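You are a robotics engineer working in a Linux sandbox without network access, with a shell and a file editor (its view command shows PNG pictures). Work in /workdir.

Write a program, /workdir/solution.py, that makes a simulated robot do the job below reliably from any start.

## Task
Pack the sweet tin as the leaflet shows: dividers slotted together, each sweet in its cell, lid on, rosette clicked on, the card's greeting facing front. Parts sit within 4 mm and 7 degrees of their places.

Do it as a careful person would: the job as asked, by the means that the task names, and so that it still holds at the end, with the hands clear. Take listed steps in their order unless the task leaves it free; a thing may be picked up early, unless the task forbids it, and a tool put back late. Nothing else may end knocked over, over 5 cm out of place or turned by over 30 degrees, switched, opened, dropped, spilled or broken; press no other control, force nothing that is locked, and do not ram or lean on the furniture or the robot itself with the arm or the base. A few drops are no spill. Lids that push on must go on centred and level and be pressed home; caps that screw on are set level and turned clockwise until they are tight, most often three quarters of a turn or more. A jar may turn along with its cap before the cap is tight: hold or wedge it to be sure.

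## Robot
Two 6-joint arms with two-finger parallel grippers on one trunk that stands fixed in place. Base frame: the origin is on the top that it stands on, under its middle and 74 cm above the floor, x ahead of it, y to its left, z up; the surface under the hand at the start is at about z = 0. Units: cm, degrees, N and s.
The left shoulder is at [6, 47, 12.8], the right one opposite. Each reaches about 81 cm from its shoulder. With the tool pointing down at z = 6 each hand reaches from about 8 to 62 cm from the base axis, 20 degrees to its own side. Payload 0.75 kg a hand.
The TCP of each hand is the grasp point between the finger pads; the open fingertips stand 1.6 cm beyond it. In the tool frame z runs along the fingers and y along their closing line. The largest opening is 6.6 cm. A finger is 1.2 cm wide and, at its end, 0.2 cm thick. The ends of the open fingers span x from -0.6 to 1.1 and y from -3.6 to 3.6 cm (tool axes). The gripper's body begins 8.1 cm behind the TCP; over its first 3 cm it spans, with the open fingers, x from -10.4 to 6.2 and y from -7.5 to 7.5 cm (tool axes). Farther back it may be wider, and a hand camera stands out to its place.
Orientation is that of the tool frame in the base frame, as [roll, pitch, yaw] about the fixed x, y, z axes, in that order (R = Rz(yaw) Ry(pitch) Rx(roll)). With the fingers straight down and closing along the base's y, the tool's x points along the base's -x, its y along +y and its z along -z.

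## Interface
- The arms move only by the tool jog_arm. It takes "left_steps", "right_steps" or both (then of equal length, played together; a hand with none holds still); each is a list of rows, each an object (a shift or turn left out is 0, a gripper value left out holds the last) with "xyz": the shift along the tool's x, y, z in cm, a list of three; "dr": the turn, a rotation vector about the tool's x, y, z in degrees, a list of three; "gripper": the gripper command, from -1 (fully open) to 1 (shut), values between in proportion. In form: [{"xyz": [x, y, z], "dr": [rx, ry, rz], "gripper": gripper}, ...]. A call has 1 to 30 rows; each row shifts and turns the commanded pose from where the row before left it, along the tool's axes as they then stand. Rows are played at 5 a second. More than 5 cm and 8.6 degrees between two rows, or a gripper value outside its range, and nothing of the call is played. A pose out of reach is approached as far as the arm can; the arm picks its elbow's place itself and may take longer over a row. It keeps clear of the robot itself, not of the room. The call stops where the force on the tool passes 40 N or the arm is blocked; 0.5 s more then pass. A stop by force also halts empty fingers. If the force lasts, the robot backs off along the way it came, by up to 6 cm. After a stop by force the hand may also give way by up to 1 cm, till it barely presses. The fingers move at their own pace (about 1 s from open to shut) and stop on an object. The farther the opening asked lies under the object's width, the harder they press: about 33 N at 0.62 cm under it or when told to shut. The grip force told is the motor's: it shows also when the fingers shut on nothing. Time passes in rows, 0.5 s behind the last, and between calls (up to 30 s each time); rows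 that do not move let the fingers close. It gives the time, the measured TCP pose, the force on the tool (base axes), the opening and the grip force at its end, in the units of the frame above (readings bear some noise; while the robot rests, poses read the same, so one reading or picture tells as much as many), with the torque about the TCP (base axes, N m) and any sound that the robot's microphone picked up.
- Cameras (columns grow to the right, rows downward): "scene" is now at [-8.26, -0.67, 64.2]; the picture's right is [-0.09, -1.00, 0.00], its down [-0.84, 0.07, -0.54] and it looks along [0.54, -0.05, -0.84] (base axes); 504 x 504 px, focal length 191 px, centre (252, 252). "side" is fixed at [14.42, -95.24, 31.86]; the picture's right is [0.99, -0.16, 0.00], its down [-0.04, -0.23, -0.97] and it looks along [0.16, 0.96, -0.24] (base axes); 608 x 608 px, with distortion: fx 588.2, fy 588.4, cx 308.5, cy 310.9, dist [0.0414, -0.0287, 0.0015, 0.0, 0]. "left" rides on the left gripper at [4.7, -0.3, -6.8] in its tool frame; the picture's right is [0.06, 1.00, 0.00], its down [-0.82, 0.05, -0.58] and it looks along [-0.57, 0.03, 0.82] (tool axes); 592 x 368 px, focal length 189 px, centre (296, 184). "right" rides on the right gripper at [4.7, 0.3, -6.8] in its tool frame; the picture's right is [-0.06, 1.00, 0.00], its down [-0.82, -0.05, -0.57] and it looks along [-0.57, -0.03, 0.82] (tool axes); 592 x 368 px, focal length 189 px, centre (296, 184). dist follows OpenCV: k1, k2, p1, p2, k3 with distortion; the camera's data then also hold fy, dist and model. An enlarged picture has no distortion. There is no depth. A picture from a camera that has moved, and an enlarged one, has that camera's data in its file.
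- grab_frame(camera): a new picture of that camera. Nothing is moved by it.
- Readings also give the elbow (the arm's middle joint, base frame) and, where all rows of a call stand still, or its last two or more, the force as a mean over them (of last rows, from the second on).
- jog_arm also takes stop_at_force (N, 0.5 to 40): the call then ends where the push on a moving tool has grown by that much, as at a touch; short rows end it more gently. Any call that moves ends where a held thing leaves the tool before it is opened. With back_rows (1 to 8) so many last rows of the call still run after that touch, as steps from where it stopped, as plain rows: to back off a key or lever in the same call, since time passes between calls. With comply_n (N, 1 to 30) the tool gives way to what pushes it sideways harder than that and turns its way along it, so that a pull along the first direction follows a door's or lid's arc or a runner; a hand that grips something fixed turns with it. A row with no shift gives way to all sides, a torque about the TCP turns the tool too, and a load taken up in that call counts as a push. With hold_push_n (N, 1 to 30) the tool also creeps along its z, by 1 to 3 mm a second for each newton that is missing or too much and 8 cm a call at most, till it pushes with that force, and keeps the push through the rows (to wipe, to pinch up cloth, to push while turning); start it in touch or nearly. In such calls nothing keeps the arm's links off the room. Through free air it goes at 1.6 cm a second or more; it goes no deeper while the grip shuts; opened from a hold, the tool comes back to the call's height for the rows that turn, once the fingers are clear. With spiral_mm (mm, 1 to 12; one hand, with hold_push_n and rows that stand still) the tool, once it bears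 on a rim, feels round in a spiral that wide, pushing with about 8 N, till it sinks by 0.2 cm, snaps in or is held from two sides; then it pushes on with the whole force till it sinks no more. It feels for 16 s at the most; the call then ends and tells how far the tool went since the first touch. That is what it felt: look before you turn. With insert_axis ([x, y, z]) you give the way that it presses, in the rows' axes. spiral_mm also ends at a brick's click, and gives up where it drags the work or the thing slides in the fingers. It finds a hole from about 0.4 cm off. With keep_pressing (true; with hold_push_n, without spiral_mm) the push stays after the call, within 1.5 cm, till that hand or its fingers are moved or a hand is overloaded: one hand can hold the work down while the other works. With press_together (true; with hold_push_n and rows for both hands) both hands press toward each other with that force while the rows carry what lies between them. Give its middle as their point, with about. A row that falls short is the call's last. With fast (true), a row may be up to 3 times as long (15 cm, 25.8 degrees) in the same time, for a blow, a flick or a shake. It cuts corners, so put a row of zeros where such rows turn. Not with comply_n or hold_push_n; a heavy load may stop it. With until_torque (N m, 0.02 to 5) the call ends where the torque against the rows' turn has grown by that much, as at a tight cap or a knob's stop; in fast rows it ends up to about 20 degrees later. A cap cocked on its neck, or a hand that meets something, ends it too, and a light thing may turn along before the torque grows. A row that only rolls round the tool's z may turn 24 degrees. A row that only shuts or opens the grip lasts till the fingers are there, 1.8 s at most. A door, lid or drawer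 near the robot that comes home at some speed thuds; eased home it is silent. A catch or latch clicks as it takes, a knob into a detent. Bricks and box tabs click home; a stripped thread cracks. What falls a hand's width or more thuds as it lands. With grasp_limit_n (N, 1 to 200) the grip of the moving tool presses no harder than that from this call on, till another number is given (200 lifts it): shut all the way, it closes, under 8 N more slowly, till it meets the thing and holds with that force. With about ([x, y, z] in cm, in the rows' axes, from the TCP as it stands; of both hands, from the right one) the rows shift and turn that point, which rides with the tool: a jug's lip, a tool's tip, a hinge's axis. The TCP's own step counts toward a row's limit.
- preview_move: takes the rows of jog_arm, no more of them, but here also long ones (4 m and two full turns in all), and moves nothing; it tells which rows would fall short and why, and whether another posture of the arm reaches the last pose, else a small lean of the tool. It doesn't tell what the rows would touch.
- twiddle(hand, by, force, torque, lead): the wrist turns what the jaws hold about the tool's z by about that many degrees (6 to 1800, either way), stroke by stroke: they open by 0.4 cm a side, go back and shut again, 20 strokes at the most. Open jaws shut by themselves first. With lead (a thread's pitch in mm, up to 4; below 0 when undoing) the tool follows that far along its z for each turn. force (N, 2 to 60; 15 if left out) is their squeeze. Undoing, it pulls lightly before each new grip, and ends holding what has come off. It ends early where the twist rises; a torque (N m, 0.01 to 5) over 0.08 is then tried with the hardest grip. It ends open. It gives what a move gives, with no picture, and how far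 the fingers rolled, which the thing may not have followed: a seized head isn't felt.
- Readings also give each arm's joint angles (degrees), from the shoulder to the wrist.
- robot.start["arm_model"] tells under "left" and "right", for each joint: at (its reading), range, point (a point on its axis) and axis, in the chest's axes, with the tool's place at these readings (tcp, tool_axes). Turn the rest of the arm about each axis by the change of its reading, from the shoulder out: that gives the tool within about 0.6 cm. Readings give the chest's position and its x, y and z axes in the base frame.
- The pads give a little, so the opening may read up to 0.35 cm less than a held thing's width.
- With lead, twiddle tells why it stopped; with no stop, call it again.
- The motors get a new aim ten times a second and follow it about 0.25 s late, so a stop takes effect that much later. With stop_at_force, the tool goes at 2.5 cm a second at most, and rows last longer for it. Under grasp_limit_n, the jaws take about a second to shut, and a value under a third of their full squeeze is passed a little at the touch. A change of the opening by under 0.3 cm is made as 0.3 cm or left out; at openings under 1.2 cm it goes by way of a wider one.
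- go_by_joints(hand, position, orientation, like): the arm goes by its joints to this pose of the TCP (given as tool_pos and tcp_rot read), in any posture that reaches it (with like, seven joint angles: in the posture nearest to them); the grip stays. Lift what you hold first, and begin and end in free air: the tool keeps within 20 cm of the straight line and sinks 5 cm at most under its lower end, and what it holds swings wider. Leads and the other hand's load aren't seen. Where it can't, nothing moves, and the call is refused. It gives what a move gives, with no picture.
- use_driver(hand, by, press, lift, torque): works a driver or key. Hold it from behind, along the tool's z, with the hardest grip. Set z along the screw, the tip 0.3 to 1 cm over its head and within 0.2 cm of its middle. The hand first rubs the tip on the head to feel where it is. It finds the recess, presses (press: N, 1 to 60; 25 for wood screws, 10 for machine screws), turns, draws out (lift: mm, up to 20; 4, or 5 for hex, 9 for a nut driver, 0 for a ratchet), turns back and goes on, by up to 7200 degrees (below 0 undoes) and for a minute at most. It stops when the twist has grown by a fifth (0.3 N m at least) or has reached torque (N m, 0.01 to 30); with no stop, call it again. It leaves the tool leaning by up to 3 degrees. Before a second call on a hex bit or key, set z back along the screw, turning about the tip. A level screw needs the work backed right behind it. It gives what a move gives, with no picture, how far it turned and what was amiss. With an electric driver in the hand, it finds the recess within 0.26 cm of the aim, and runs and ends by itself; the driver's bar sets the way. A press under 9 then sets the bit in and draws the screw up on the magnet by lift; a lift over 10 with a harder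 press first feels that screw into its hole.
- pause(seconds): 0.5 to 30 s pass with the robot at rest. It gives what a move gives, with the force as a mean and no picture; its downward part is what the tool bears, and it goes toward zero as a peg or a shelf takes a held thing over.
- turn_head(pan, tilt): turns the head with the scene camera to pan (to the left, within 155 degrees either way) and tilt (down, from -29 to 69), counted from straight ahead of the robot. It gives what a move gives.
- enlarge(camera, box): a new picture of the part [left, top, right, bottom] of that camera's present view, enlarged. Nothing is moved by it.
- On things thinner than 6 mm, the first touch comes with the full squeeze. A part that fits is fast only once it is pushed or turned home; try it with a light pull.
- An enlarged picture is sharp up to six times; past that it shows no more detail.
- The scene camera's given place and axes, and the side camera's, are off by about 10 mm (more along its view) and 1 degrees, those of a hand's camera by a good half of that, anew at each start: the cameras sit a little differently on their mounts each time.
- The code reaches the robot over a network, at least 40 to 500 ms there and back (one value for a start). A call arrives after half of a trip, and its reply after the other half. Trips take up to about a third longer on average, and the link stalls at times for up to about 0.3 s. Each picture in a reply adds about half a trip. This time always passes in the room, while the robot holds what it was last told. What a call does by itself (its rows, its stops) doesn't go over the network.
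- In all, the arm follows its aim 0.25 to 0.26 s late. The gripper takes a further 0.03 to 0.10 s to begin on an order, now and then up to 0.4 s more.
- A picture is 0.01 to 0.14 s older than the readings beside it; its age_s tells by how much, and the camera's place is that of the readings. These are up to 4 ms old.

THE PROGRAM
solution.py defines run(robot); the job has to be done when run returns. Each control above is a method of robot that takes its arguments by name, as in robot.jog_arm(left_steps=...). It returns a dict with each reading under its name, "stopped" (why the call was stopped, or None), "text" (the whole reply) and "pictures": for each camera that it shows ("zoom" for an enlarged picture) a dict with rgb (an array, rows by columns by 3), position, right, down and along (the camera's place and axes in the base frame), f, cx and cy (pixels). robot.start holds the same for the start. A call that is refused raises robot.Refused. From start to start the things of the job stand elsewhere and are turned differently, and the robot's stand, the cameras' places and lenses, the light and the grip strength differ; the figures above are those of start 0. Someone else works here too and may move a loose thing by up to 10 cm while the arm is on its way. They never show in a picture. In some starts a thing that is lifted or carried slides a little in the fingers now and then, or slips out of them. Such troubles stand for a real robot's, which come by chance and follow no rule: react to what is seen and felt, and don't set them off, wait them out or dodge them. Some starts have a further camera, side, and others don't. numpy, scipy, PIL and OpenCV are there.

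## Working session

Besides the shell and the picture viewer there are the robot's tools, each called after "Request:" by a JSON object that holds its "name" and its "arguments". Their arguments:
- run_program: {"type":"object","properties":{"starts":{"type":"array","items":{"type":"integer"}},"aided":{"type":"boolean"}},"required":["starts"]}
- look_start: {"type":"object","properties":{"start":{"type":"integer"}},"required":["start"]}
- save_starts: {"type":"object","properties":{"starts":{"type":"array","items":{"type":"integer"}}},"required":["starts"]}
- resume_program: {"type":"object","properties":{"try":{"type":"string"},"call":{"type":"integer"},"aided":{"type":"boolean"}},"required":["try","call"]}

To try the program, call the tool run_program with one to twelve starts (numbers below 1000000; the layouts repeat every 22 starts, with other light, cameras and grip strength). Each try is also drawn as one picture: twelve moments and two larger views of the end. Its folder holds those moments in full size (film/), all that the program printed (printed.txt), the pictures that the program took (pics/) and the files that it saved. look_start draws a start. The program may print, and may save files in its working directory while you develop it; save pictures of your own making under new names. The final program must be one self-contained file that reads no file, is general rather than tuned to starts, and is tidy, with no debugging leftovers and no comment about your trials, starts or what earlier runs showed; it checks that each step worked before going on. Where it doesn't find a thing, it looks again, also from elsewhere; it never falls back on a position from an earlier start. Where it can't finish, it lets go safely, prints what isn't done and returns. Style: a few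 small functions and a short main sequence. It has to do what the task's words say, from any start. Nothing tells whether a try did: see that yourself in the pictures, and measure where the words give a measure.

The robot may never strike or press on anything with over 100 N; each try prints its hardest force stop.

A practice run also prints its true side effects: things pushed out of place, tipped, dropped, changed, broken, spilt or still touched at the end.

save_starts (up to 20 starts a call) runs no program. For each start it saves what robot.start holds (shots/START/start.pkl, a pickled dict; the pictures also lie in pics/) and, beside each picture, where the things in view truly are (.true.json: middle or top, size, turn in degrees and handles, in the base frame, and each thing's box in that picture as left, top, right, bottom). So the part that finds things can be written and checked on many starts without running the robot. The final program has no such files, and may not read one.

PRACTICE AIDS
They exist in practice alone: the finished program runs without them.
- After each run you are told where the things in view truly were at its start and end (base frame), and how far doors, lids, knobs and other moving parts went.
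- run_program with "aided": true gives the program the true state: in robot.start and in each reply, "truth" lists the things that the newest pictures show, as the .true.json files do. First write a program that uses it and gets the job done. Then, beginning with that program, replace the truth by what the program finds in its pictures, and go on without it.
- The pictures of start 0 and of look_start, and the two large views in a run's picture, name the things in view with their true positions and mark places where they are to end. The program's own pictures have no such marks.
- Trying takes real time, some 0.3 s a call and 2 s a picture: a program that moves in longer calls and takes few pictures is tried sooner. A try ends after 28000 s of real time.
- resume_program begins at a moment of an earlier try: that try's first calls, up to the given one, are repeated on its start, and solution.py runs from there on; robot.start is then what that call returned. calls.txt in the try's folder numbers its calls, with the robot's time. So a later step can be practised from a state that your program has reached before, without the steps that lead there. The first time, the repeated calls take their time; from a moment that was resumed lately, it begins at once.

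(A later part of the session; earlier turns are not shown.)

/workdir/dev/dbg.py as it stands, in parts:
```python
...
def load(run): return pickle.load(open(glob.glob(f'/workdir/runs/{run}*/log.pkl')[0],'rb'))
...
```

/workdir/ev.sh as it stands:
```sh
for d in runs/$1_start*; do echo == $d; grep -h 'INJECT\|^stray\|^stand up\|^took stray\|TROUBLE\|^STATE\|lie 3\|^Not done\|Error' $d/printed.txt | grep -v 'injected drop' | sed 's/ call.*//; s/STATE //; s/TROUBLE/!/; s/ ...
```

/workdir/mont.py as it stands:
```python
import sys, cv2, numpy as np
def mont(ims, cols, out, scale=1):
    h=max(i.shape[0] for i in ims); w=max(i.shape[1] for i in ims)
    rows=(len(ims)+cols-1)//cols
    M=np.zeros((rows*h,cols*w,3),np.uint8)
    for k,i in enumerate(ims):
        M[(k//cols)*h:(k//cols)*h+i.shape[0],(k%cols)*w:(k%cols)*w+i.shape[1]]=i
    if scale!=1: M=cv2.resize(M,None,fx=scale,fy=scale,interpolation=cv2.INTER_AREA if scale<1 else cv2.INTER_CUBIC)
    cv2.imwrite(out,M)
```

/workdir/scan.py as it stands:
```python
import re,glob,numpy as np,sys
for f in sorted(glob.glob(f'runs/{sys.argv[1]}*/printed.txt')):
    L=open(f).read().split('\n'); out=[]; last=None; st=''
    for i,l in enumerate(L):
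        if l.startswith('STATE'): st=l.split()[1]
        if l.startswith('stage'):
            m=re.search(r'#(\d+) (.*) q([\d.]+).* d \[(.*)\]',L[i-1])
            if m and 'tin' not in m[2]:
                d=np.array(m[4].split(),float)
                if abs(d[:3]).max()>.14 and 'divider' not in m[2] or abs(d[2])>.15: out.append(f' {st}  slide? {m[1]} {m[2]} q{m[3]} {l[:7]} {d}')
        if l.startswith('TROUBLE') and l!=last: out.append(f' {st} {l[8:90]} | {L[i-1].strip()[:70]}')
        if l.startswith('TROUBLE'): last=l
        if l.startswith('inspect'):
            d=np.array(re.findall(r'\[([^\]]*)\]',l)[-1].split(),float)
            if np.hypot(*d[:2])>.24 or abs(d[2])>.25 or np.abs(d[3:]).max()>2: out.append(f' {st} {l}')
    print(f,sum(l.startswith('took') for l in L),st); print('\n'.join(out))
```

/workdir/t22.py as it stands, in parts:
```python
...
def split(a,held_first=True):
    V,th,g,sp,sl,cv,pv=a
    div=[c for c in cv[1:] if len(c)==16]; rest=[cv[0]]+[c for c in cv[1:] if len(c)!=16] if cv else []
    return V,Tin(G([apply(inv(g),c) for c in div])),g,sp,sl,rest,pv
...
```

Request:
{"name": "run_program", "arguments": {"starts": [70,71,74,75]}}

```text
start 70: the program ran to its end; ended at 1435 s after 1132 calls; force stops 0; side effects: none; picture: runs/039_start70/film.png
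truly, at the start (base frame, cm): sweet tin middle [41.6, 0.9, 2.3], turned -94.0 degrees; long divider middle [47.8, 30.5, 1.6], turned -90.0 degrees; long divider middle [51.3, 30.5, 1.6], turned -90.0 degrees; short divider middle [25.3, -23.0, 1.6], turned -90.0 degrees; short divider middle [28.7, -23.0, 1.6], turned -90.0 degrees; short divider middle [32.1, -23.0, 1.6], turned -90.0 degrees; carrot barfi middle [19.6, 43.6, 1.7], turned 17.0 degrees; pista peda middle [12.4, 24.5, 1.7], turned -96.0 degrees; coconut laddoo middle [26.8, 20.0, 2.1], turned 98.0 degrees; carrot barfi middle [20.2, 30.8, 1.7], turned -91.0 degrees; besan laddoo middle [26.2, 43.4, 2.1], turned -176.0 degrees; carrot barfi middle [40.8, 41.0, 2.1], turned 51.0 degrees; besan laddoo middle [33.8, 34.0, 2.1], turned 145.0 degrees; pista peda middle [33.8, 27.0, 2.1], turned -121.0 degrees; coconut laddoo middle [33.8, 20.0, 2.1], turned 4.0 degrees; besan laddoo middle [40.8, 34.0, 2.1], turned 98.0 degrees
truly, at the end (base frame, cm): sweet tin middle [20.8, 1.5, 2.3], turned -91.0 degrees; long divider middle [23.5, 1.4, 1.8], turned -91.0 degrees; long divider middle [18.0, 1.4, 1.8], turned -91.0 degrees; short divider middle [20.8, 7.0, 1.8], turned 180.0 degrees; short divider middle [20.7, -4.0, 1.8], turned 179.0 degrees; short divider middle [20.7, 1.3, 1.8], turned 180.0 degrees; carrot barfi middle [20.8, 4.1, 2.3], turned -13.0 degrees; pista peda middle [20.6, -6.9, 2.3], turned -110.0 degrees; coconut laddoo middle [15.3, 9.6, 2.3], turned 113.0 degrees; carrot barfi middle [26.2, -6.8, 2.3], turned 105.0 degrees; besan laddoo middle [20.8, -1.4, 2.3], turned 154.0 degrees; carrot barfi middle [26.3, 9.5, 2.3], turned -68.0 degrees; besan laddoo middle [20.8, 9.7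, 2.3], turned 115.0 degrees; pista peda middle [15.2, -1.3, 2.3], turned -106.0 degrees; coconut laddoo middle [26.2, -1.5, 2.3], turned 19.0 degrees; besan laddoo middle [15.2, 4.2, 2.3], turned 97.0 degrees
inspect card 1.2 [0.91 0.92] [ 0.12 -0.01  0.07  0.31  0.06  0.23]
STATE s20 call 1131 time 1430.1
---------------------------------------------------------------------------------------------------------------------------------------------------------------------------------------------------------------------------------------------------------------------------------------------------------------------------------------------------------------------------------------------------------------------------------------------------------------------------------------------------------------------------------------------------------------------------------------------------------------------------------------------------------------------------------------------------------------------------------------------------------------------------------------------------------------------------------------------------------------------------------------------------------------------------------------------------------------------------------------------------------------------------------------------------------------------------------------------------------------------------------------------------------------------------------------------------------------------------------------------------------------------------------------------------------------------------------------------------------------------------------------------------------------------------------------------------------------------------------------------------------------------------------------------------------------------------------------------------------------------------------------------------------------------------------------------------------------------------------------------------------------------------------------------------------------------------------------------------------------------------------------------------------------------------------------------------------------------------------------------------------------------------------------------------------------------------------------------------------------------------------------------------------------------------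---------------------------------------------------------------------------------------------------------------------------------------------------------------------------------------------------------------------------------------------------------------------------------------------------------------------

start 71: the program ran to its end; ended at 1765 s after 1042 calls; force stops 0; side effects: none; picture: runs/039_start71/film.png
truly, at the start (base frame, cm): sweet tin middle [39.9, -3.4, 2.3], turned -92.0 degrees; long divider middle [47.8, 25.5, 1.6], turned -90.0 degrees; long divider middle [51.3, 25.5, 1.6], turned -90.0 degrees; short divider middle [25.3, -28.0, 1.6], turned -90.0 degrees; short divider middle [28.7, -28.0, 1.6], turned -90.0 degrees; short divider middle [32.1, -28.0, 1.6], turned -90.0 degrees; carrot barfi middle [33.3, 27.0, 2.1], turned 114.0 degrees; pista peda middle [26.8, 22.0, 2.1], turned 4.0 degrees; coconut laddoo middle [26.8, 15.0, 2.1], turned 98.0 degrees; carrot barfi middle [15.3, 36.1, 1.7], turned 120.0 degrees; besan laddoo middle [11.5, 23.2, 1.7], turned 24.0 degrees; carrot barfi middle [40.8, 36.0, 2.1], turned 51.0 degrees; besan laddoo middle [32.7, 34.7, 2.1], turned 122.0 degrees; pista peda middle [27.1, 27.9, 2.1], turned -83.0 degrees; coconut laddoo middle [33.8, 15.0, 2.1], turned 4.0 degrees; besan laddoo middle [40.8, 29.0, 2.1], turned 98.0 degrees
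truly, at the end (base frame, cm): sweet tin middle [18.7, -2.2, 2.3], turned -91.0 degrees; long divider middle [21.4, -2.3, 1.8], turned -91.0 degrees; long divider middle [15.9, -2.2, 1.8], turned -91.0 degrees; short divider middle [18.9, 3.3, 1.8], turned 179.0 degrees; short divider middle [18.6, -7.7, 1.8], turned 179.0 degrees; short divider middle [18.7, -2.3, 1.8], turned 179.0 degrees; carrot barfi middle [24.2, 6.0, 2.3], turned 8.0 degrees; pista peda middle [26.8, 22.0, 2.1], turned 4.0 degrees; coconut laddoo middle [26.8, 15.0, 2.1], turned 98.0 degrees; carrot barfi middle [23.9, -10.6, 2.3], turned -60.0 degrees; besan laddoo middle [11.5, 23.2, 1.7], turned 24.0 degrees; carrot barfi middle [38.2, 37.6, 2.1], turned 9.0 degrees; besan laddoo middle [32.7, 34.7, 2.1], turned 122.0 degrees; pista peda middle [27.1, 27.9, 2.1], turned -83.0 degrees; coconut laddoo middle [33.8, 15.0, 2.1], turned 4.0 degrees; besan laddoo middle [40.8, 29.0, 2.1], turned 98.0 degrees
a peda, pista peda, pista peda, coconut laddoo, coconut laddoo, coconut laddoo, lid, rosette, card
------------------------------------------------------------------------------------------------------------------------------------------------------------------------------------------------------------------------------------------------------------------------------------------------------------------------------------------------------------------------------------------------------------------------------------------------------------------------------------------------------------------------------------------------------------------------------------------------------------------------------------------------------------------------------------------------------------------------------------------------------------------------------------------------------------------------------------------------------------------------------------------------------------------------------------------------------------------------------------------------------------------------------------------------------------------------------------------------------------------------------------------------------------------------------------------------------------------------------------------------------------------------------------------------------------------------------------------------------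------------------------------------------------------------------------------------------------------------------------------------------------------------------------------------------------------------------------------------------------------------------------------------------------------------------------------------------------------------------------------------------------------------------------------------------------------------------------------------------------------------------------------------------------------------------------------------------------------------------------------------------------------------------------------------------------------------------------------------------------------------------------------------------------------------------------------------------------------------------------------------------------------------------------------------------------------------------------------------------------------------------------------------------------------------------------------------------------------------------------------------------

start 74: the program ran to its end; ended at 1381 s after 954 calls; force stops 0; side effects: none; picture: runs/039_start74/film.png
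truly, at the start (base frame, cm): sweet tin middle [42.7, 1.1, 2.3], turned -91.0 degrees; long divider middle [47.8, 30.5, 1.6], turned -90.0 degrees; long divider middle [51.3, 30.5, 1.6], turned -90.0 degrees; short divider middle [25.3, -23.0, 1.6], turned -90.0 degrees; short divider middle [28.7, -23.0, 1.6], turned -90.0 degrees; short divider middle [32.1, -23.0, 1.6], turned -90.0 degrees; carrot barfi middle [29.3, 40.6, 2.1], turned -20.0 degrees; pista peda middle [24.7, 29.8, 2.1], turned -33.0 degrees; coconut laddoo middle [26.8, 20.0, 2.1], turned 98.0 degrees; carrot barfi middle [12.1, 35.4, 1.7], turned -92.0 degrees; besan laddoo middle [14.5, 26.8, 1.7], turned 36.0 degrees; carrot barfi middle [40.8, 41.0, 2.1], turned 51.0 degrees; besan laddoo middle [33.8, 34.0, 2.1], turned 145.0 degrees; pista peda middle [33.8, 27.0, 2.1], turned -121.0 degrees; coconut laddoo middle [33.8, 20.0, 2.1], turned 4.0 degrees; besan laddoo middle [40.8, 34.0, 2.1], turned 98.0 degrees
truly, at the end (base frame, cm): sweet tin middle [19.9, -0.6, 2.3], turned -89.0 degrees; long divider middle [22.6, -0.6, 1.8], turned -89.0 degrees; long divider middle [17.1, -0.7, 1.8], turned -89.0 degrees; short divider middle [19.7, 4.8, 1.8], turned -179.0 degrees; short divider middle [19.9, -6.1, 1.8], turned -179.0 degrees; short divider middle [19.8, -0.7, 1.8], turned -179.0 degrees; carrot barfi middle [25.2, 7.6, 2.3], turned -140.0 degrees; pista peda middle [19.8, -9.0, 2.3], turned 56.0 degrees; coconut laddoo middle [14.0, 7.5, 2.3], turned 99.0 degrees; carrot barfi middle [19.8, 2.0, 2.3], turned -77.0 degrees; besan laddoo middle [14.2, 2.0, 2.3], turned 69.0 degrees; carrot barfi middle [25.2, -9.0, 2.3], turned -159.0 degrees; besan laddoo middle [19.7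, 7.8, 2.3], turned 115.0 degrees; pista peda middle [14.3, -3.5, 2.3], turned -119.0 degrees; coconut laddoo middle [25.2, -3.5, 2.3], turned -102.0 degrees; besan laddoo middle [19.7, -3.4, 2.3], turned 67.0 degrees
inspect card 1.17 [0.9  0.85] [ 0.04  0.04  0.05  0.17 -0.1   0.02]
STATE s20 call 953 time 1375.8
-------------------------------------------------------------------------------------------------------------------------------------------------------------------------------------------------------------------------------------------------------------------------------------------------------------------------------------------------------------------------------------------------------------------------------------------------------------------------------------------------------------------------------------------------------------------------------------------------------------------------------------------------------------------------------------------------------------------------------------------------------------------------------------------------------------------------------------------------------------------------------------------------------------------------------------------------------------------------------------------------------------------------------------------------------------------------------------------------------------------------------------------------------------------------------------------------------------------------------------------------------------------------------------------------------------------------------------------------------------------------------------------------------------------------------------------------------------------------------------------------------------------------------------------------------------------------------------------------------------------------------------------------------------------------------------------------------------------------------------------------------------------------------------------------------------------------------------------------------------------------------------------------------------------------------------------------------------------------------------------------------------------------------------------------------------------------------------------------------------------------------------------------------------------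-----------------------------------------------------------------------------------------------------------------------------------------------------------------------------------------------------------------------------------------------------------------------------------------------------------------------------

start 75: the program ran to its end; ended at 3067 s after 1928 calls; force stops 0; side effects: none; picture: runs/039_start75/film.png
truly, at the start (base frame, cm): sweet tin middle [37.0, -2.7, 2.3], turned -89.0 degrees; long divider middle [42.8, 25.5, 1.6], turned -90.0 degrees; long divider middle [46.3, 25.5, 1.6], turned -90.0 degrees; short divider middle [20.3, -28.0, 1.6], turned -90.0 degrees; short divider middle [23.7, -28.0, 1.6], turned -90.0 degrees; short divider middle [27.1, -28.0, 1.6], turned -90.0 degrees; carrot barfi middle [9.8, 34.0, 1.7], turned -23.0 degrees; pista peda middle [28.7, 21.3, 2.1], turned -40.0 degrees; coconut laddoo middle [21.8, 15.0, 2.1], turned 98.0 degrees; carrot barfi middle [9.4, 21.4, 1.7], turned 88.0 degrees; besan laddoo middle [22.2, 27.6, 2.1], turned 7.0 degrees; carrot barfi middle [35.8, 36.0, 2.1], turned 51.0 degrees; besan laddoo middle [28.2, 36.4, 2.1], turned -22.0 degrees; pista peda middle [20.7, 36.7, 2.1], turned -27.0 degrees; coconut laddoo middle [28.8, 15.0, 2.1], turned 4.0 degrees; besan laddoo middle [35.8, 29.0, 2.1], turned 98.0 degrees
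truly, at the end (base frame, cm): sweet tin middle [18.5, -2.7, 2.3], turned -90.0 degrees; long divider middle [21.3, -2.6, 1.8], turned -90.0 degrees; long divider middle [15.8, -2.7, 1.8], turned -90.0 degrees; short divider middle [18.5, 2.8, 1.8], turned -179.0 degrees; short divider middle [18.6, -8.2, 1.8], turned -179.0 degrees; short divider middle [18.5, -2.7, 1.8], turned -179.0 degrees; carrot barfi middle [18.5, 0.1, 2.3], turned 8.0 degrees; pista peda middle [24.0, 0.1, 2.3], turned -24.0 degrees; coconut laddoo middle [13.0, 5.5, 2.3], turned 114.0 degrees; carrot barfi middle [23.9, -10.8, 2.3], turned -61.0 degrees; besan laddoo middle [12.9, 0.2, 2.3], turned 24.0 degrees; carrot barfi middle [24.0, 5.7, 2.3], turned -68.0 degrees; besan laddoo middle [18.5, -5.4, 2.3], turned -66.0 degrees; pista peda middle [18.6, -10.8, 2.3], turned 139.0 degrees; coconut laddoo middle [13.2, -11.1, 2.3], turned 109.0 degrees; besan laddoo middle [18.4, 5.7, 2.3], turned 68.0 degrees
nspect card 1.19 [0.89 0.91] [ 0.08 -0.05  0.05  0.22 -0.    0.  ]
STATE s20 call 1927 time 3061.9
-----------------------------------------------------------------------------------------------------------------------------------------------------------------------------------------------------------------------------------------------------------------------------------------------------------------------------------------------------------------------------------------------------------------------------------------------------------------------------------------------------------------------------------------------------------------------------------------------------------------------------------------------------------------------------------------------------------------------------------------------------------------------------------------------------------------------------------------------------------------------------------------------------------------------------------------------------------------------------------------------------------------------------------------------------------------------------------------------------------------------------------------------------------------------------------------------------------------------------------------------------------------------------------------------------------------------------------------------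-------------------------------------------------------------------------------------------------------------------------------------------------------------------------------------------------------------------------------------------------------------------------------------------------------------------------------------------------------------------------------------------------------------------------------------------------------------------------------------------------------------------------------------------------------------------------------------------------------------------------------------------------------------------------------------------------------------------------------------------------------------------------------------------------------------------------------------------------------------------------------------------------------------------------------------------------------------------------------------------------------------------------------------------------------------------------------------------------------------------------------------------------
```

```bash
cd /workdir; bash ev.sh 039 2500; python scan.py 039 | cut -c1-200
```

```text
== runs/039_start70
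s0|s1|s2|! the short divider does not go in|s3|s4|s5|s6|s7|s8|s9|s10|s11|s12|s13|s14|s15|s16|s17|s18|s19|s20|

== runs/039_start71
s0|s1|s2|s3|s4|s5|! stopped in row 7 the held thing left the tool| #186|stray R 3 [38.92 38.06 2.21] 177.0 1.8| #187|stray R 3 [27.24 6.04 1.44] 103.0 1.3| #188|stray R 3 [28.34 5.88 1.4 ] 63.0 1.5|s6| #238|stray R 3 [13.1 -4.32 1.43] 118.0 0.6| #239|stray R 3 [38.97 38.09 2.11] 177.0 1.6|s7| #289|stray R 3 [14.59 0.59 1.4 ] 166.0 0.7| #290|stray R 3 [14.79 1.27 1.41] 171.0 0.8| #291|stray R 3 [39.01 38.03 2.1 ] 177.0 1.6|! no R is to be seen| #335|stray R 3 [14.29 -4.62 1.43] 166.0 0.6| #336|stray R 3 [39.03 38.07 2.19] 173.0 1.7|! no R is to be seen| #382|stray R 3 [27.49 0.29 1.59] 97.0 1.8| #383|stray R 3 [14.41 -4.55 1.4 ] 167.0 0.6| #384|stray R 3 [14.37 0.7 1.62] 165.0 0.6|! no R is to be seen| #428|stray R 3 [12.24 -3.58 1.4 ] 86.0 0.8| #429|stray R 3 [14.49 0.57 1.4 ] 163.0 0.4| #430|stray R 3 [38.96 38.09 2.17] 174.0 1.6|! no R is to be seen| #475|stray R 3 [14.44 0.46 1.4 ] 168.0 0.8| #476|stray R 3 [14.08 -4.55 1.4 ] 154.0 0.6| #477|stray R 3 [39.03 38.17 2.18] 171.0 1.5|! no R is to be seen| #521|stray R 3 [14.56 0.84 1.48] 163.0 0.5| #522|stray R 3 [14.51 0.79 1.4 ] 156.0 0.6| #523|stray R 3 [38.93 38.15 2.21] 174.0 1.6|! no R is to be seen| #568|stray R 3 [14.44 -4.68 1.4 ] 165.0 0.6| #569|stray R 3 [14.7 1.2 1.42] 162.0 0.7| #570|stray R 3 [39. 38.08 2.19] 174.0 1.7|! no R is to be seen| #615|stray R 3 [14.15 1.11 1.42] 166.0 0.5| #616|stray R 3 [14.55 0.57 1.4 ] 167.0 0.6| #617|stray R 3 [39.01 38.11 2.15] 174.0 1.7|! no R is to be seen|Not done, as no R is to be seen: carrot barfi, Y, besan laddoo, besan laddoo, G, pista peda, pista p|

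== runs/039_start74
s0|s1|s2|s3|s4|s5|s6|s7|! out of reach|s8|s9|s10|s11|s12|s13|s14|s15|s16|s17|s18|s19|s20|

== runs/039_start75
! the right hand does not see the tin where it should be|s0|s1|s2|s3|! the short divider does not go in|s4|s5|s6|s7|! out of reach|s8|s9|s10|s11|s12|s13|s14|s15|s16|s17|s18|s19|! the card does not line up|s20|

runs/039_start70/printed.txt 21 s20
 s0  slide? 39 long divider q0.68 stage 0 [ 0.17  0.09  0.17 -0.19 -1.33  1.03]
 s0  slide? 52 long divider q0.78 stage 0 [ 0.05 -0.01  0.18 -0.08 -1.37 -0.06]
 s0  slide? 54 long divider q0.82 stage 0 [ 0.06 -0.01  0.26 -0.07 -1.98 -0.08]
 s0  slide? 56 long divider q0.91 stage 0 [ 0.04 -0.    0.2  -0.24 -1.67 -0.03]
 s1  slide? 77 long divider q0.71 stage 0 [ 0.02 -0.01  0.26 -0.11 -2.02 -0.11]
 s1  slide? 79 long divider q0.90 stage 0 [ 0.32 -0.01  0.17 -0.19 -1.5  -0.05]
 s1  slide? 86 long divider q0.67 stage 0 [ 0.05 -0.01  0.18  0.03 -1.46 -0.08]
 s1  slide? 88 long divider q0.85 stage 0 [ 0.05 -0.01  0.21 -0.17 -1.66 -0.07]
 s1  slide? 90 long divider q0.89 stage 0 [ 0.04 -0.01  0.18 -0.13 -1.48 -0.07]
 s2 the short divider does not go in | down [ 0.03  0.15  0.6   0.62 -0.26 -0.15] [0.3, -3.6, -0.6]
 s17  slide? 361 lid q0.75 stage 1 [-0.21  0.24 -0.14 -0.04  0.08 -0.02]
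 s18  slide? 373 rosette q0.71 stage 0 [-0.18 -0.05  0.14  0.   -0.   -0.  ]
 s19  slide? 408 card q0.99 stage 1 [-0.22  0.04 -0.01  0.19 -0.01  0.19]
runs/039_start71/printed.txt 9 s7
 s5 the left arm fell short: stopped in row 7 (left hand): the held thing left the too | took carrot barfi 3.57 [-0.01 -0.04  0.04 -0.1  -0.13  0.03]
 s7 no carrot barfi is to be seen | stray carrot barfi 3 [39.01 38.03  2.1 ] 177.0 [ 0.02  0.04 -1.  ] 1.6
runs/039_start74/printed.txt 21 s20
 s7 the left arm fell short: out of reach | #159 carrot barfi q0.98 w0.95 n216 d [ 0.01  0.04  0.   -0.   -0.   -0
 s15 inspect coconut laddoo 0.83 [0.88 0.76] [-0.05 -0.11 -0.37 -0.    0.    0.  ]
runs/039_start75/printed.txt 21 s20
  the right hand does not see the tin where it should be | #4 tin q0.92 w0.82 n199 d [ 0.85  2.74 -1.4   4.65 -2.53  2.02]
 s3 the short divider does not go in | down [-0.04  0.16  1.09  0.57 -0.46  0.45] [-2.2, -6.7, 13.6]
 s6 inspect carrot barfi 0.95 [0.96 0.91] [ 0.23  0.05  0.34  0.   -0.   -0.  ]
 s7 the left arm fell short: out of reach | #211 carrot barfi q0.99 w0.96 n203 d [ 0.01  0.03 -0.02 -0.    0.   -0
 s15 inspect coconut laddoo 0.86 [0.89 0.81] [ 0.01 -0.   -0.27 -0.    0.    0.  ]
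 s19  slide? 446 card q1.04 stage 0 [ 0.23  0.04  0.01  0.38  0.03 -0.1 ]
 s19  slide? 458 card q1.01 stage 0 [ 0.16 -0.01 -0.02 -0.   -0.04 -0.15]
 s19 the card does not line up | stage 0 miss [-0.11 -0.1   0.04  0.26  0.23  0.41] held [  0.35  -0.06
 s19  slide? 479 card q1.05 stage 1 [-0.18 -0.01 -0.03  0.05 -0.07 -0.37]
 s19  slide? 485 card q1.06 stage 1 [-0.37  0.01 -0.03  0.21 -0.07 -0.41]
 s19  slide? 596 card q0.94 stage 0 [ 0.23  0.   -0.01 -0.1  -0.04  0.26]
 s19  slide? 598 card q0.94 stage 0 [-0.2  -0.    0.04 -0.02  0.09  0.04]
 s19  slide? 600 card q0.98 stage 0 [-0.23 -0.    0.01 -0.05  0.03  0.04]
```

View /workdir/runs/039_start70/film.png

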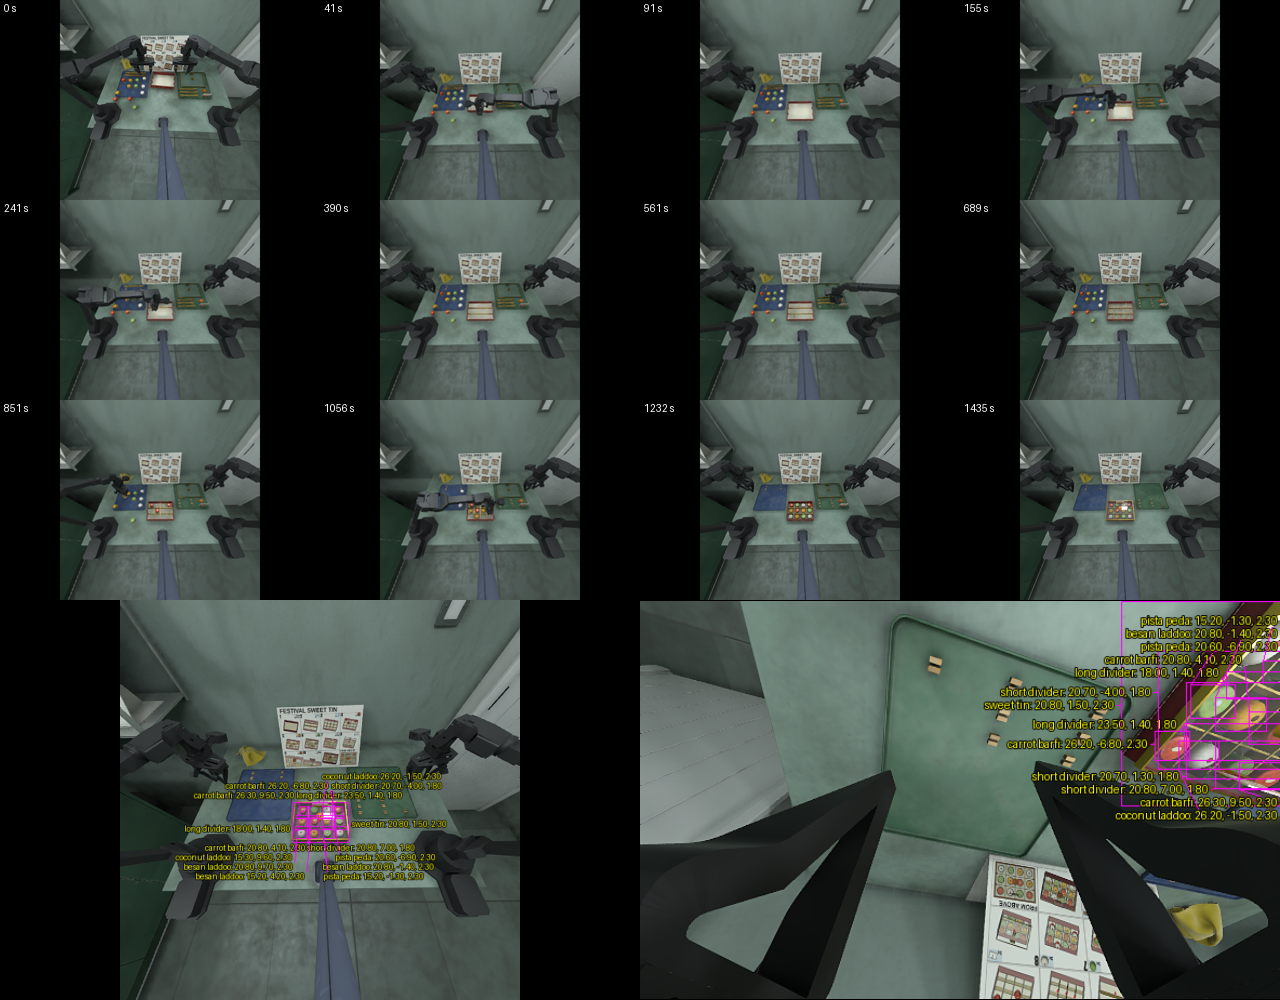

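```bash
cd /workdir; for s in 70 71 74 75; do echo == $s; ls -l --time-style=full-iso runs/039_start$s/ | awk '{print $7,$9}' | grep -v '^ ' | cut -c1-8,19- | sort | sed -n '1p;$p'; ls runs/039_start$s/pics | grep -c png; python - <<E
import pickle,numpy as np
L=pickle.load(open('runs/039_start$s/log.pkl','rb'))
import collections
d=collections.defaultdict(list)
for k,a,r,t in L: d[k].append(t if np.isscalar(t) else t[0])
print({k:(len(v),round(float(np.sum(v))),round(float(np.max(v)),1)) for k,v in d.items()})
E
done; cat dev/base.py; df -h /workdir | tail -1; du -sh runs
```

```text
== 70
00:00:00 calls.txt
15:28:49 film
494
== 71
00:00:00 calls.txt
15:35:11 film
568
== 74
00:00:00 calls.txt
15:26:01 film
396
== 75
00:00:00 calls.txt
15:59:48 film
745
import numpy as np, cv2, pickle
from scipy.spatial.transform import Rotation as Rot
def pose(p=(0,0,0), R=None):
    T=np.eye(4); T[:3,3]=p
    if R is not None: T[:3,:3]=R
    return T
def rotv(v): return Rot.from_rotvec(v).as_matrix()
def eul(e): return Rot.from_euler('xyz',e,degrees=True).as_matrix()
def down(yaw=0): return eul([180,0,180+yaw])
inv=np.linalg.inv
def vec(T): return np.r_[T[:3,3],Rot.from_matrix(T[:3,:3]).as_rotvec(degrees=True)]
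class Kin:
    def __init__(s,start,h):
        m=start['arm_model'][h]; k=[0,1,3,4,5,6]; s.k=k
        c=np.array(start['chest position'])
        s.q0=np.radians(m['at'])[k]; s.pt=np.array(m['point'])[k]+c
        s.ax=np.array(m['axis'])[k]; s.ax/=np.linalg.norm(s.ax,axis=1)[:,None]
        s.T0=pose(np.array(m['tcp'])+c,Rot.from_matrix(np.array(m['tool_axes']).T).as_matrix())
    def fk(s,q):
        T=np.eye(4); A=[];P=[]
        for a,p,d in zip(s.ax,s.pt,q-s.q0):
            A.append(T[:3,:3]@a); P.append(T[:3,:3]@p+T[:3,3])
            R=rotv(a*d); T=T@pose(p-R@p,R)
        T=T@s.T0; A=np.array(A); P=np.array(P)
        return T,np.vstack([np.cross(A,T[:3,3]-P).T,A.T])
    def ik(s,T,q):
        q=np.array(q,float)
        for _ in range(30):
            F,J=s.fk(q)
            e=np.r_[T[:3,3]-F[:3,3],Rot.from_matrix(T[:3,:3]@F[:3,:3].T).as_rotvec()]
            d=np.linalg.solve(J.T@J+1e-6*np.eye(6),J.T@e); q+=d*min(1,0.3/(abs(d).max()+1e-12))
            if abs(d).max()<1e-7: break
        return q
class Rec:
    def __init__(s,robot): s.r=robot; s.start=robot.start; s.Refused=robot.Refused; s.log=[('start',{},robot.start,{})]; s.note={}
    def __getattr__(s,n):
        def f(**k):
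            r=getattr(s.r,n)(**k); s.log.append((n,k,{a:b for a,b in r.items() if a!='pictures'},dict(s.note))); return r
        return f
    def save(s): pickle.dump(s.log,open('log.pkl','wb'))
class Arm:
    def __init__(s,robot,h):
        s.robot=robot; s.h=h; s.kin=Kin(robot.start,h); s.r=robot.start; s.cmd=s.read()
    def read(s): return pose(s.r[s.h+'_tool_pos'],eul(s.r[s.h+'_tcp_rot']))
    def go(s,T):
        s.robot.note[s.h]=T.copy()
        s.r=s.robot.go_by_joints(hand=s.h,position=T[:3,3].tolist(),orientation=Rot.from_matrix(T[:3,:3]).as_euler('xyz',degrees=True).tolist()); s.cmd=T.copy()
    def jog(s,T,step=2.0,still=0,**kw):
        d=vec(inv(s.cmd)@T); n=int(max(1,np.ceil(np.linalg.norm(d[:3])/step),np.ceil(np.linalg.norm(d[3:])/8)))
        rows=[];A=s.cmd
        for i in range(1,n+1):
            B=s.cmd@pose(d[:3]*i/n,rotv(np.radians(d[3:])*i/n)); v=vec(inv(A)@B); A=B
            rows.append({'xyz':v[:3].tolist(),'dr':v[3:].tolist()})
        s.robot.note[s.h]=T.copy()
        s.r=s.robot.jog_arm(**{s.h+'_steps':rows+[{}]*still},**kw); s.cmd=T.copy()
        if s.r['stopped']: print('STOP',s.r['stopped'])
    def grip(s,g,**kw):
        s.r=s.robot.jog_arm(**{s.h+'_steps':[{'gripper':g}]},**kw)
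    def show(s,tag=''):
        r=s.r;h=s.h
        print(tag,r['time'],r[h+'_tool_pos'],r[h+'_tcp_rot'],r[h+'_ft_force'],r[h+'_grip_width'],r[h+'_finger_force'],r['stopped'],[l for l in r['text'].split('\n') if not l.startswith(('left','right','time','chest','head'))])
def proj(p, X):
    d=np.asarray(X,float)-p['position']; z=d@p['along']
    return np.stack([p['cx']+p['f']*(d@p['right'])/z, p['cy']+p['f']*(d@p['down'])/z],-1)
def zoom(robot,cam,p,X,w):
    u,v=proj(p,X); H,W=p['rgb'].shape[:2]; h=w*H/W
    u=min(max(u,w/2),W-w/2); v=min(max(v,h/2),H-h/2)
    return robot.enlarge(camera=cam,box=[int(u-w/2),int(v-h/2),int(u-w/2)+int(w),int(v-h/2)+int(h)])['pictures']['zoom']
def gravity(kin,q):
    T=np.eye(4); A=[];P=[]
    for a,p,d in zip(kin.ax,kin.pt,q-kin.q0):
        A.append(T[:3,:3]@a); P.append(T[:3,:3]@p+T[:3,3]); R=rotv(a*d); T=T@pose(p-R@p,R)
    T=T@kin.T0
    masses=[(1,0.8,0.3*P[1]+0.7*P[2]),(2,0.73,0.4*P[2]+0.6*P[4]),(4,0.12,0.5*(P[4]+P[5])),(5,0.6,T[:3,:3]@[-0.7,0,-9.5]+T[:3,3])]
    return np.array([sum(-0.098*m*np.cross(A[j],c-P[j])[2] for k,m,c in masses if k>=j) for j in range(6)])
/dev/vda        252G   11G   71G  14% /
8.9G	runsTraceback (most recent call last):
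  File "<stdin>", line 5, in <module>
KeyError: 0
Traceback (most recent call last):
  File "<stdin>", line 5, in <module>
KeyError: 0
Traceback (most recent call last):
  File "<stdin>", line 5, in <module>
KeyError: 0
Traceback (most recent call last):
  File "<stdin>", line 5, in <module>
KeyError: 0
```

```bash
cd /workdir; for s in 70 74 75; do grep -v '^\s*$' runs/039_start$s/printed.txt | awk '/^STATE s17/{f=1} f' | grep '^took\|^pressed\|^inspect\|^STATE\|^TROUBLE\|^plan' | cut -c1-330; echo; done; ls runs/039_start70/film; python - <<'E'
import sys,glob,cv2; sys.path.insert(0,'/workdir')
from mont import mont
ims=[]
for s in (70,74,75):
    F=sorted(glob.glob(f'runs/039_start{s}/pics/*.png'),key=lambda f:int(f.split('/')[-1].split('_')[0]))
    ims+=[cv2.imread(f) for f in F[-2:]]
mont(ims,2,'v/a.png')
E
```

```text
STATE s17 call 975 time 1223.7
STATE s17 call 978 time 1229.8
plan lid right 4.14 [ 43.42 -30.14   0.23  -0.    -0.   -89.41] [ 19.64  -0.37   3.6   -0.    -0.   -90.02] [  -0.   -0. -135.]
took lid 2.06 [ 0.09 -0.06  0.03  0.15  0.28  0.09]
pressed [-0.5   0.28 -0.17  0.88  2.45 -0.22] [-1.6, -6.6, 26.3] ["right joints allow a turn about the tool's z of: [140.0, -200.0]"]
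inspect lid 0.97 [0.91 0.91] [-0.12 -0.1   0.09 -0.62 -0.42  0.04]
STATE s18 call 1017 time 1283.7
plan rosette right 1.8 [ 30.64 -40.25   0.06   0.     0.    15.  ] [19.73 -0.33  6.6   0.    0.   75.05] [ 0. -0.  0.]
took rosette 3.04 [-0.12 -0.02 -0.17  0.22 -0.27  0.07]
pressed [ 0.13  0.   -0.18  0.11 -1.81 -0.23] [1.7, 6.4, 4.1] ["right joints allow a turn about the tool's z of: [170.0, -170.0]", 'the right tool went since the first touch: [-0.07, -0.09, -0.84]', 'heard: snap', 'stopped in row 15 (right hand): it sank and bears again, or is held from two sides; the commanded pose is now the m
inspect rosette 0.99 [0.96 0.99] [-0.08  0.03  0.12  0.   -0.    0.  ]
STATE s19 call 1066 time 1343.4
plan card right 7.46 [ 25.06 -40.     0.5   -0.     0.   -89.79] [ 25.85  -0.25   4.8   -0.    -0.   -90.29] [  -0.   -0. -180.]
took card 0.03 [-0.03  0.01 -0.06  0.13 -0.02  0.03]
inspect card 1.2 [0.91 0.92] [ 0.12 -0.01  0.07  0.31  0.06  0.23]
STATE s20 call 1131 time 1430.1

STATE s17 call 814 time 1172.3
STATE s17 call 817 time 1178.8
plan lid right 4.13 [ 44.26 -28.48   0.2    0.    -0.   -90.39] [ 19.89  -0.44   3.6    0.     0.   -89.57] [  -0.   -0. -135.]
took lid 2.07 [ 0.08 -0.06  0.04  0.24  0.05 -0.03]
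pressed [-0.31  0.21 -0.12  0.69  1.73  0.08] [-2.2, -9.0, 26.9] ["right joints allow a turn about the tool's z of: [140.0, -200.0]"]
inspect lid 0.93 [0.91 0.83] [-0.1   0.14  0.14 -0.53 -0.93  0.35]
STATE s18 call 858 time 1244.3
plan rosette right 1.82 [ 31.29 -38.28   0.06   0.     0.    15.  ] [20.18 -0.4   6.6   0.    0.   75.4 ] [ 0. -0.  0.]
took rosette 3.03 [-0.1  -0.05 -0.14 -0.05 -0.09  0.06]
pressed [ 0.26  0.05 -0.52 -0.58 -1.01  0.09] [2.7, 6.9, 3.9] ["right joints allow a turn about the tool's z of: [170.0, -170.0]", 'the right tool went since the first touch: [-0.05, 0.11, -1.04]', 'heard: snap', 'stopped in row 15 (right hand): it sank and bears again, or is held from two sides; the commanded pose is now the me
inspect rosette 0.99 [0.97 0.97] [ 0.03 -0.01  0.04 -0.   -0.   -0.  ]
STATE s19 call 904 time 1303.8
plan card right 7.45 [ 25.67 -37.92   0.45  -0.     0.   -90.59] [ 26.56  -0.19   4.8    0.     0.   -89.19] [  -0.   -0. -180.]
took card 0.04 [-0.02 -0.03 -0.09  0.27 -0.03  0.01]
inspect card 1.17 [0.9  0.85] [ 0.04  0.04  0.05  0.17 -0.1   0.02]
STATE s20 call 953 time 1375.8

STATE s17 call 1077 time 1746.9
STATE s17 call 1080 time 1753.6
plan lid right 4.14 [ 40.4  -33.31   0.48  -0.    -0.   -89.93] [ 19.93  -2.44   3.6    0.     0.   -89.43] [  -0.   -0. -135.]
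took lid 2.08 [-0.03  0.    0.04  0.1   0.12  0.26]
pressed [-0.2   0.23 -0.14  0.88  1.74  0.02] [0.6, -8.2, 26.5] ["right joints allow a turn about the tool's z of: [150.0, -190.0]"]
inspect lid 0.8 [0.75 0.75] [-0.15  0.04 -0.    0.12 -0.94  0.2 ]
STATE s18 call 1125 time 1833.0
plan rosette right 1.82 [ 27.7  -43.56   0.07   0.     0.    15.  ] [19.97 -2.47  6.6   0.    0.   75.31] [ 0. -0.  0.]
took rosette 3.1 [-0.06  0.05 -0.06  0.21 -0.03 -0.16]
pressed [ 0.37 -0.07 -2.26 -0.43 -3.16  0.56] [1.1, 2.9, 4.9] ["right joints allow a turn about the tool's z of: [180.0, -160.0]", 'the right tool went since the first touch: [0.02, -0.06, -2.96]', 'heard: snap', 'stopped in row 15 (right hand): it sank and bears again, or is held from two sides; the commanded pose is now the me
inspect rosette 0.99 [0.98 0.97] [-0.01  0.06  0.    0.   -0.    0.  ]
STATE s19 call 1200 time 1944.8
plan card right 10.13 [ 22.28 -43.43   0.3   -0.    -0.   -90.4 ] [ 26.13  -2.29   4.8    0.     0.   -89.62] [  -0.   -0. -180.]
took card 0.06 [-0.04  0.07  0.07 -0.19  0.05 -0.03]
TROUBLE the card does not line up
TROUBLE the card does not line up
TROUBLE the card does not line up
TROUBLE the card does not line up
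TROUBLE the card does not line up
TROUBLE the card does not line up
TROUBLE the card does not line up
inspect card 1.19 [0.89 0.91] [ 0.08 -0.05  0.05  0.22 -0.    0.  ]
STATE s20 call 1927 time 3061.9

00_0s.png
01_41s.png
02_91s.png
03_155s.png
04_241s.png
05_390s.png
06_561s.png
07_689s.png
08_851s.png
09_1056s.png
10_1232s.png
11_1435s.png
```

View /workdir/v/a.png

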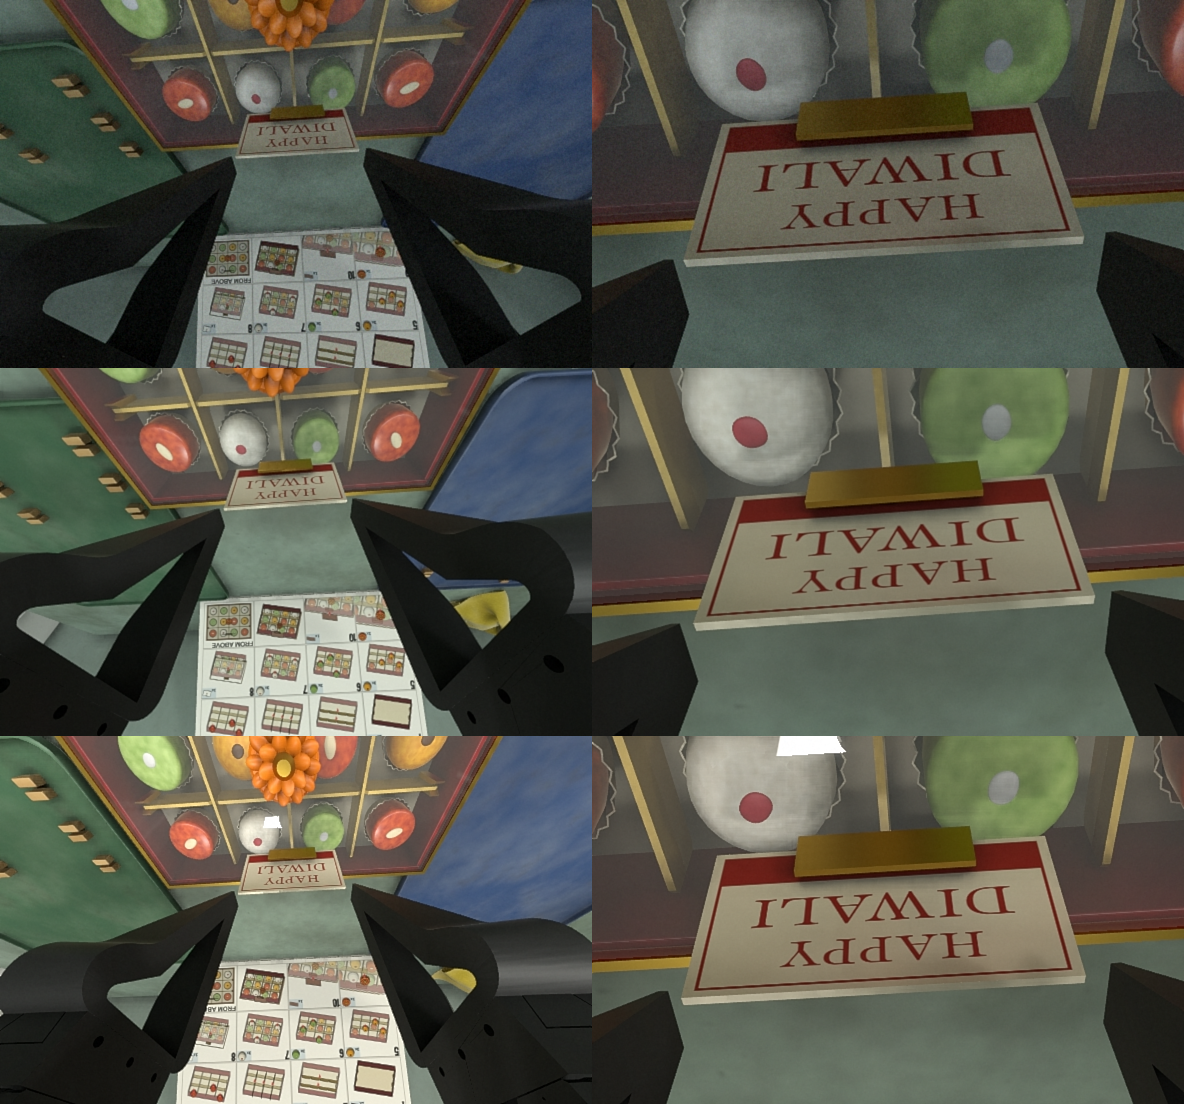

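```bash
cd /workdir; grep -v '^\s*$' runs/039_start75/printed.txt | awk '/^STATE s19/{f=1} f' | grep -v 'scene' | cut -c1-150 | sed -n 1,44p;  grep -v '^\s*$' runs/039_start75/printed.txt | tail -22 | cut -c1-150; for s in 70 74 75; do grep -A6 '^took lid' runs/039_start$s/printed.txt >/dev/null;  awk '/^took lid/{f=1} /^STATE s18/{f=0} f' runs/039_start$s/printed.txt | grep '^down'; done
```

```text
STATE s19 call 1200 time 1944.8
plan card right 10.13 [ 22.28 -43.43   0.3   -0.    -0.   -90.4 ] [ 26.13  -2.29   4.8    0.     0.   -89.62] [  -0.   -0. -180.]
  #442 card q1.09 w0.45 n222 d [-0.23 -0.53  0.16 -0.   -0.    0.24]
  #443 card q1.05 w0.62 n252 d [ 0.03  0.06  0.14 -0.    0.    0.09]
  #444 card q1.05 w0.62 n262 d [-0.03  0.04 -0.01 -0.    0.   -0.03]
took card 0.06 [-0.04  0.07  0.07 -0.19  0.05 -0.03]
  #445 closed tin q0.74 w0.65 n180 d [ 0.12 -0.01  0.09 -0.36 -0.38 -0.13]
  #446 card q1.04 w0.40 n44 d [ 0.23  0.04  0.01  0.38  0.03 -0.1 ]
stage 0 miss [-0.04 -0.09  0.16  0.54  0.15  0.07] held [  0.33  -0.04  -4.62  -0.14   0.6  179.9 ]
  #447 closed tin q0.88 w0.80 n180 d [-0.01 -0.02  0.06 -0.43 -0.49  0.12]
  #448 card q0.99 w0.60 n40 d [-0.03 -0.01 -0.01  0.1  -0.02 -0.26]
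stage 0 miss [-0.13 -0.15 -0.04 -0.01  0.16 -0.08] held [  0.33  -0.04  -4.62  -0.14   0.6  179.9 ]
  #449 closed tin q0.83 w0.55 n182 d [ 0.01  0.03  0.12 -0.05 -0.3  -0.09]
  #450 card q1.09 w0.40 n40 d [-0.02 -0.01 -0.01  0.07 -0.02 -0.23]
stage 0 miss [-0.27 -0.16 -0.05 -0.36 -0.13  0.17] held [  0.33  -0.04  -4.62  -0.14   0.6  179.9 ]
  #451 closed tin q0.85 w0.77 n181 d [-0.01 -0.03  0.07 -0.59 -0.41 -0.05]
  #452 card q1.14 w0.60 n40 d [0.01 0.02 0.01 0.22 0.02 0.02]
stage 0 miss [-0.12 -0.18  0.11  0.5  -0.    0.03] held [  0.33  -0.04  -4.62  -0.14   0.6  179.9 ]
  #453 closed tin q0.82 w0.74 n181 d [-0.   -0.01  0.08 -0.38 -0.42  0.18]
  #454 card q1.12 w0.60 n37 d [ 0.01 -0.    0.01  0.1   0.02 -0.26]
stage 0 miss [-0.16 -0.15 -0.08 -0.19  0.11 -0.11] held [  0.33  -0.04  -4.62  -0.14   0.6  179.9 ]
  #455 closed tin q0.84 w0.62 n179 d [ 0.03  0.    0.08 -0.13 -0.44  0.01]
  #456 card q1.13 w0.60 n40 d [ 0.01 -0.01  0.01  0.11  0.02 -0.4 ]
stage 0 miss [-0.22 -0.2  -0.06 -0.41 -0.11  0.03] held [  0.33  -0.04  -4.62  -0.14   0.6  179.9 ]
  #457 closed tin q0.90 w0.83 n179 d [-0.03  0.01  0.08 -0.33 -0.5  -0.01]
  #458 card q1.01 w0.00 n35 d [ 0.16 -0.01 -0.02 -0.   -0.04 -0.15]
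stage 0 miss [ 0.06 -0.23 -0.27  0.17 -0.26  0.13] held [  0.33  -0.04  -4.62  -0.14   0.6  179.9 ]
  #459 closed tin q0.82 w0.74 n181 d [-0.01  0.01  0.1  -0.31 -0.3  -0.19]
  #460 card q0.93 w0.40 n44 d [-0.03 -0.01 -0.01  0.09 -0.02 -0.33]
stage 0 miss [-0.25 -0.14  0.01  0.22 -0.02 -0.09] held [  0.35  -0.03  -4.64  -0.1    0.74 179.56]
  #461 closed tin q0.93 w0.76 n181 d [ 0.05 -0.02  0.1  -0.12 -0.39  0.15]
  #462 card q0.99 w0.60 n44 d [-0.   -0.   -0.01 -0.02 -0.02 -0.07]
stage 0 miss [-0.32 -0.18 -0.1  -0.11  0.15 -0.14] held [  0.36  -0.03  -4.64  -0.08   0.71 179.49]
  #463 closed tin q0.78 w0.71 n183 d [-0.01  0.03  0.1  -0.25 -0.36 -0.11]
  #464 card q0.99 w0.40 n42 d [-0.01  0.   -0.01 -0.03 -0.02  0.08]
stage 0 miss [-0.3  -0.13  0.07  0.15  0.22  0.42] held [  0.37  -0.03  -4.65  -0.05   0.66 179.57]
  #465 closed tin q0.79 w0.72 n180 d [ 0.03 -0.02  0.07 -0.26 -0.4   0.04]
  #466 card q0.97 w0.60 n44 d [-0.   -0.   -0.01 -0.01 -0.01 -0.01]
stage 0 miss [-0.2  -0.12  0.07  0.04  0.    0.03] held [  0.37  -0.03  -4.65  -0.03   0.65 179.57]
  #467 closed tin q0.74 w0.69 n178 d [ 0.    0.    0.1  -0.22 -0.57  0.11]
  #468 card q1.08 w0.60 n42 d [0.02 0.03 0.03 0.14 0.06 0.38]
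stage 0 miss [-0.11 -0.1   0.04  0.26  0.23  0.41] held [  0.35  -0.06  -4.63  -0.12   0.87 179.94]
TROUBLE the card does not line up
  #469 closed tin q0.80 w0.59 n426 d [-0.21  0.38  0.11 -0.45 -0.37  0.32]
stage 0 miss [-0.28 -0.07 -0.01  0.03  0.12  0.33] held [  0.48  -0.06  -4.76   0.21   0.92 179.85]
  #630 closed tin q0.89 w0.73 n178 d [ 0.03 -0.04  0.08 -0.21 -0.54  0.09]
  #631 card q1.08 w0.60 n42 d [-0.02 -0.01 -0.01  0.02 -0.02 -0.22]
stage 0 miss [-0.18 -0.16 -0.01 -0.2   0.13 -0.33] held [  0.5   -0.06  -4.77   0.24   0.94 179.63]
  #632 closed tin q0.89 w0.74 n180 d [ 0.01  0.01  0.1  -0.09 -0.36 -0.17]
  #633 card q1.04 w0.60 n43 d [-0.01 -0.   -0.01 -0.04 -0.01 -0.01]
stage 0 miss [-0.3  -0.18  0.02 -0.15  0.03  0.2 ] held [  0.51  -0.05  -4.77   0.26   0.87 179.62]
  #634 closed tin q0.88 w0.71 n178 d [-0.   -0.01  0.09 -0.24 -0.46  0.12]
  #635 card q1.01 w0.60 n42 d [-0.01 -0.01 -0.   -0.06 -0.   -0.03]
stage 0 miss [-0.22 -0.23  0.07  0.08  0.23 -0.13] held [  0.51  -0.05  -4.78   0.26   0.78 179.59]
  #636 closed tin q0.76 w0.68 n179 d [-0.03  0.01  0.1  -0.28 -0.46 -0.05]
  #637 card q1.09 w0.60 n44 d [0.06 0.04 0.04 0.2  0.11 0.56]
stage 0 miss [-0.07 -0.09  0.05  0.25  0.06  0.55] held [   0.46   -0.08   -4.73   -0.1    -1.09 -179.84]
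  #638 closed tin q0.90 w0.73 n185 d [ 0.02 -0.01  0.08 -0.28 -0.73  0.17]
  #639 card q1.17 w0.60 n38 d [ 0.06  0.01  0.06  0.1   0.19 -0.05]
stage 1 miss [-0.07 -0.16  0.03 -0.07  0.03 -0.34] held [   0.46   -0.08   -4.73   -0.1    -1.09 -179.84]
down [ 0.06  0.12  0.15  0.01  0.22 -0.08] [-2.1, -5.4, -2.7]
  #640 closed tin q1.00 w0.90 n171 d [ 0.04  0.07  0.13 -0.25 -0.27 -0.39]
  #641 card q1.19 w0.89 n299 d [ 0.08 -0.05  0.05  0.22 -0.    0.  ]
inspect card 1.19 [0.89 0.91] [ 0.08 -0.05  0.05  0.22 -0.    0.  ]
STATE s20 call 1927 time 3061.9
------------------------------------------------------------------------------------------------------------------------------------------------------
down [-0.15  0.19  0.33  0.41  0.39 -0.13] [0.6, -0.4, -2.5]
down [-0.13  0.03  0.22  0.11  0.19 -0.03] [-1.2, -1.0, -2.6]
down [ 0.01  0.09  0.46  0.19  0.24 -0.06] [2.1, 3.7, 1.4]
```

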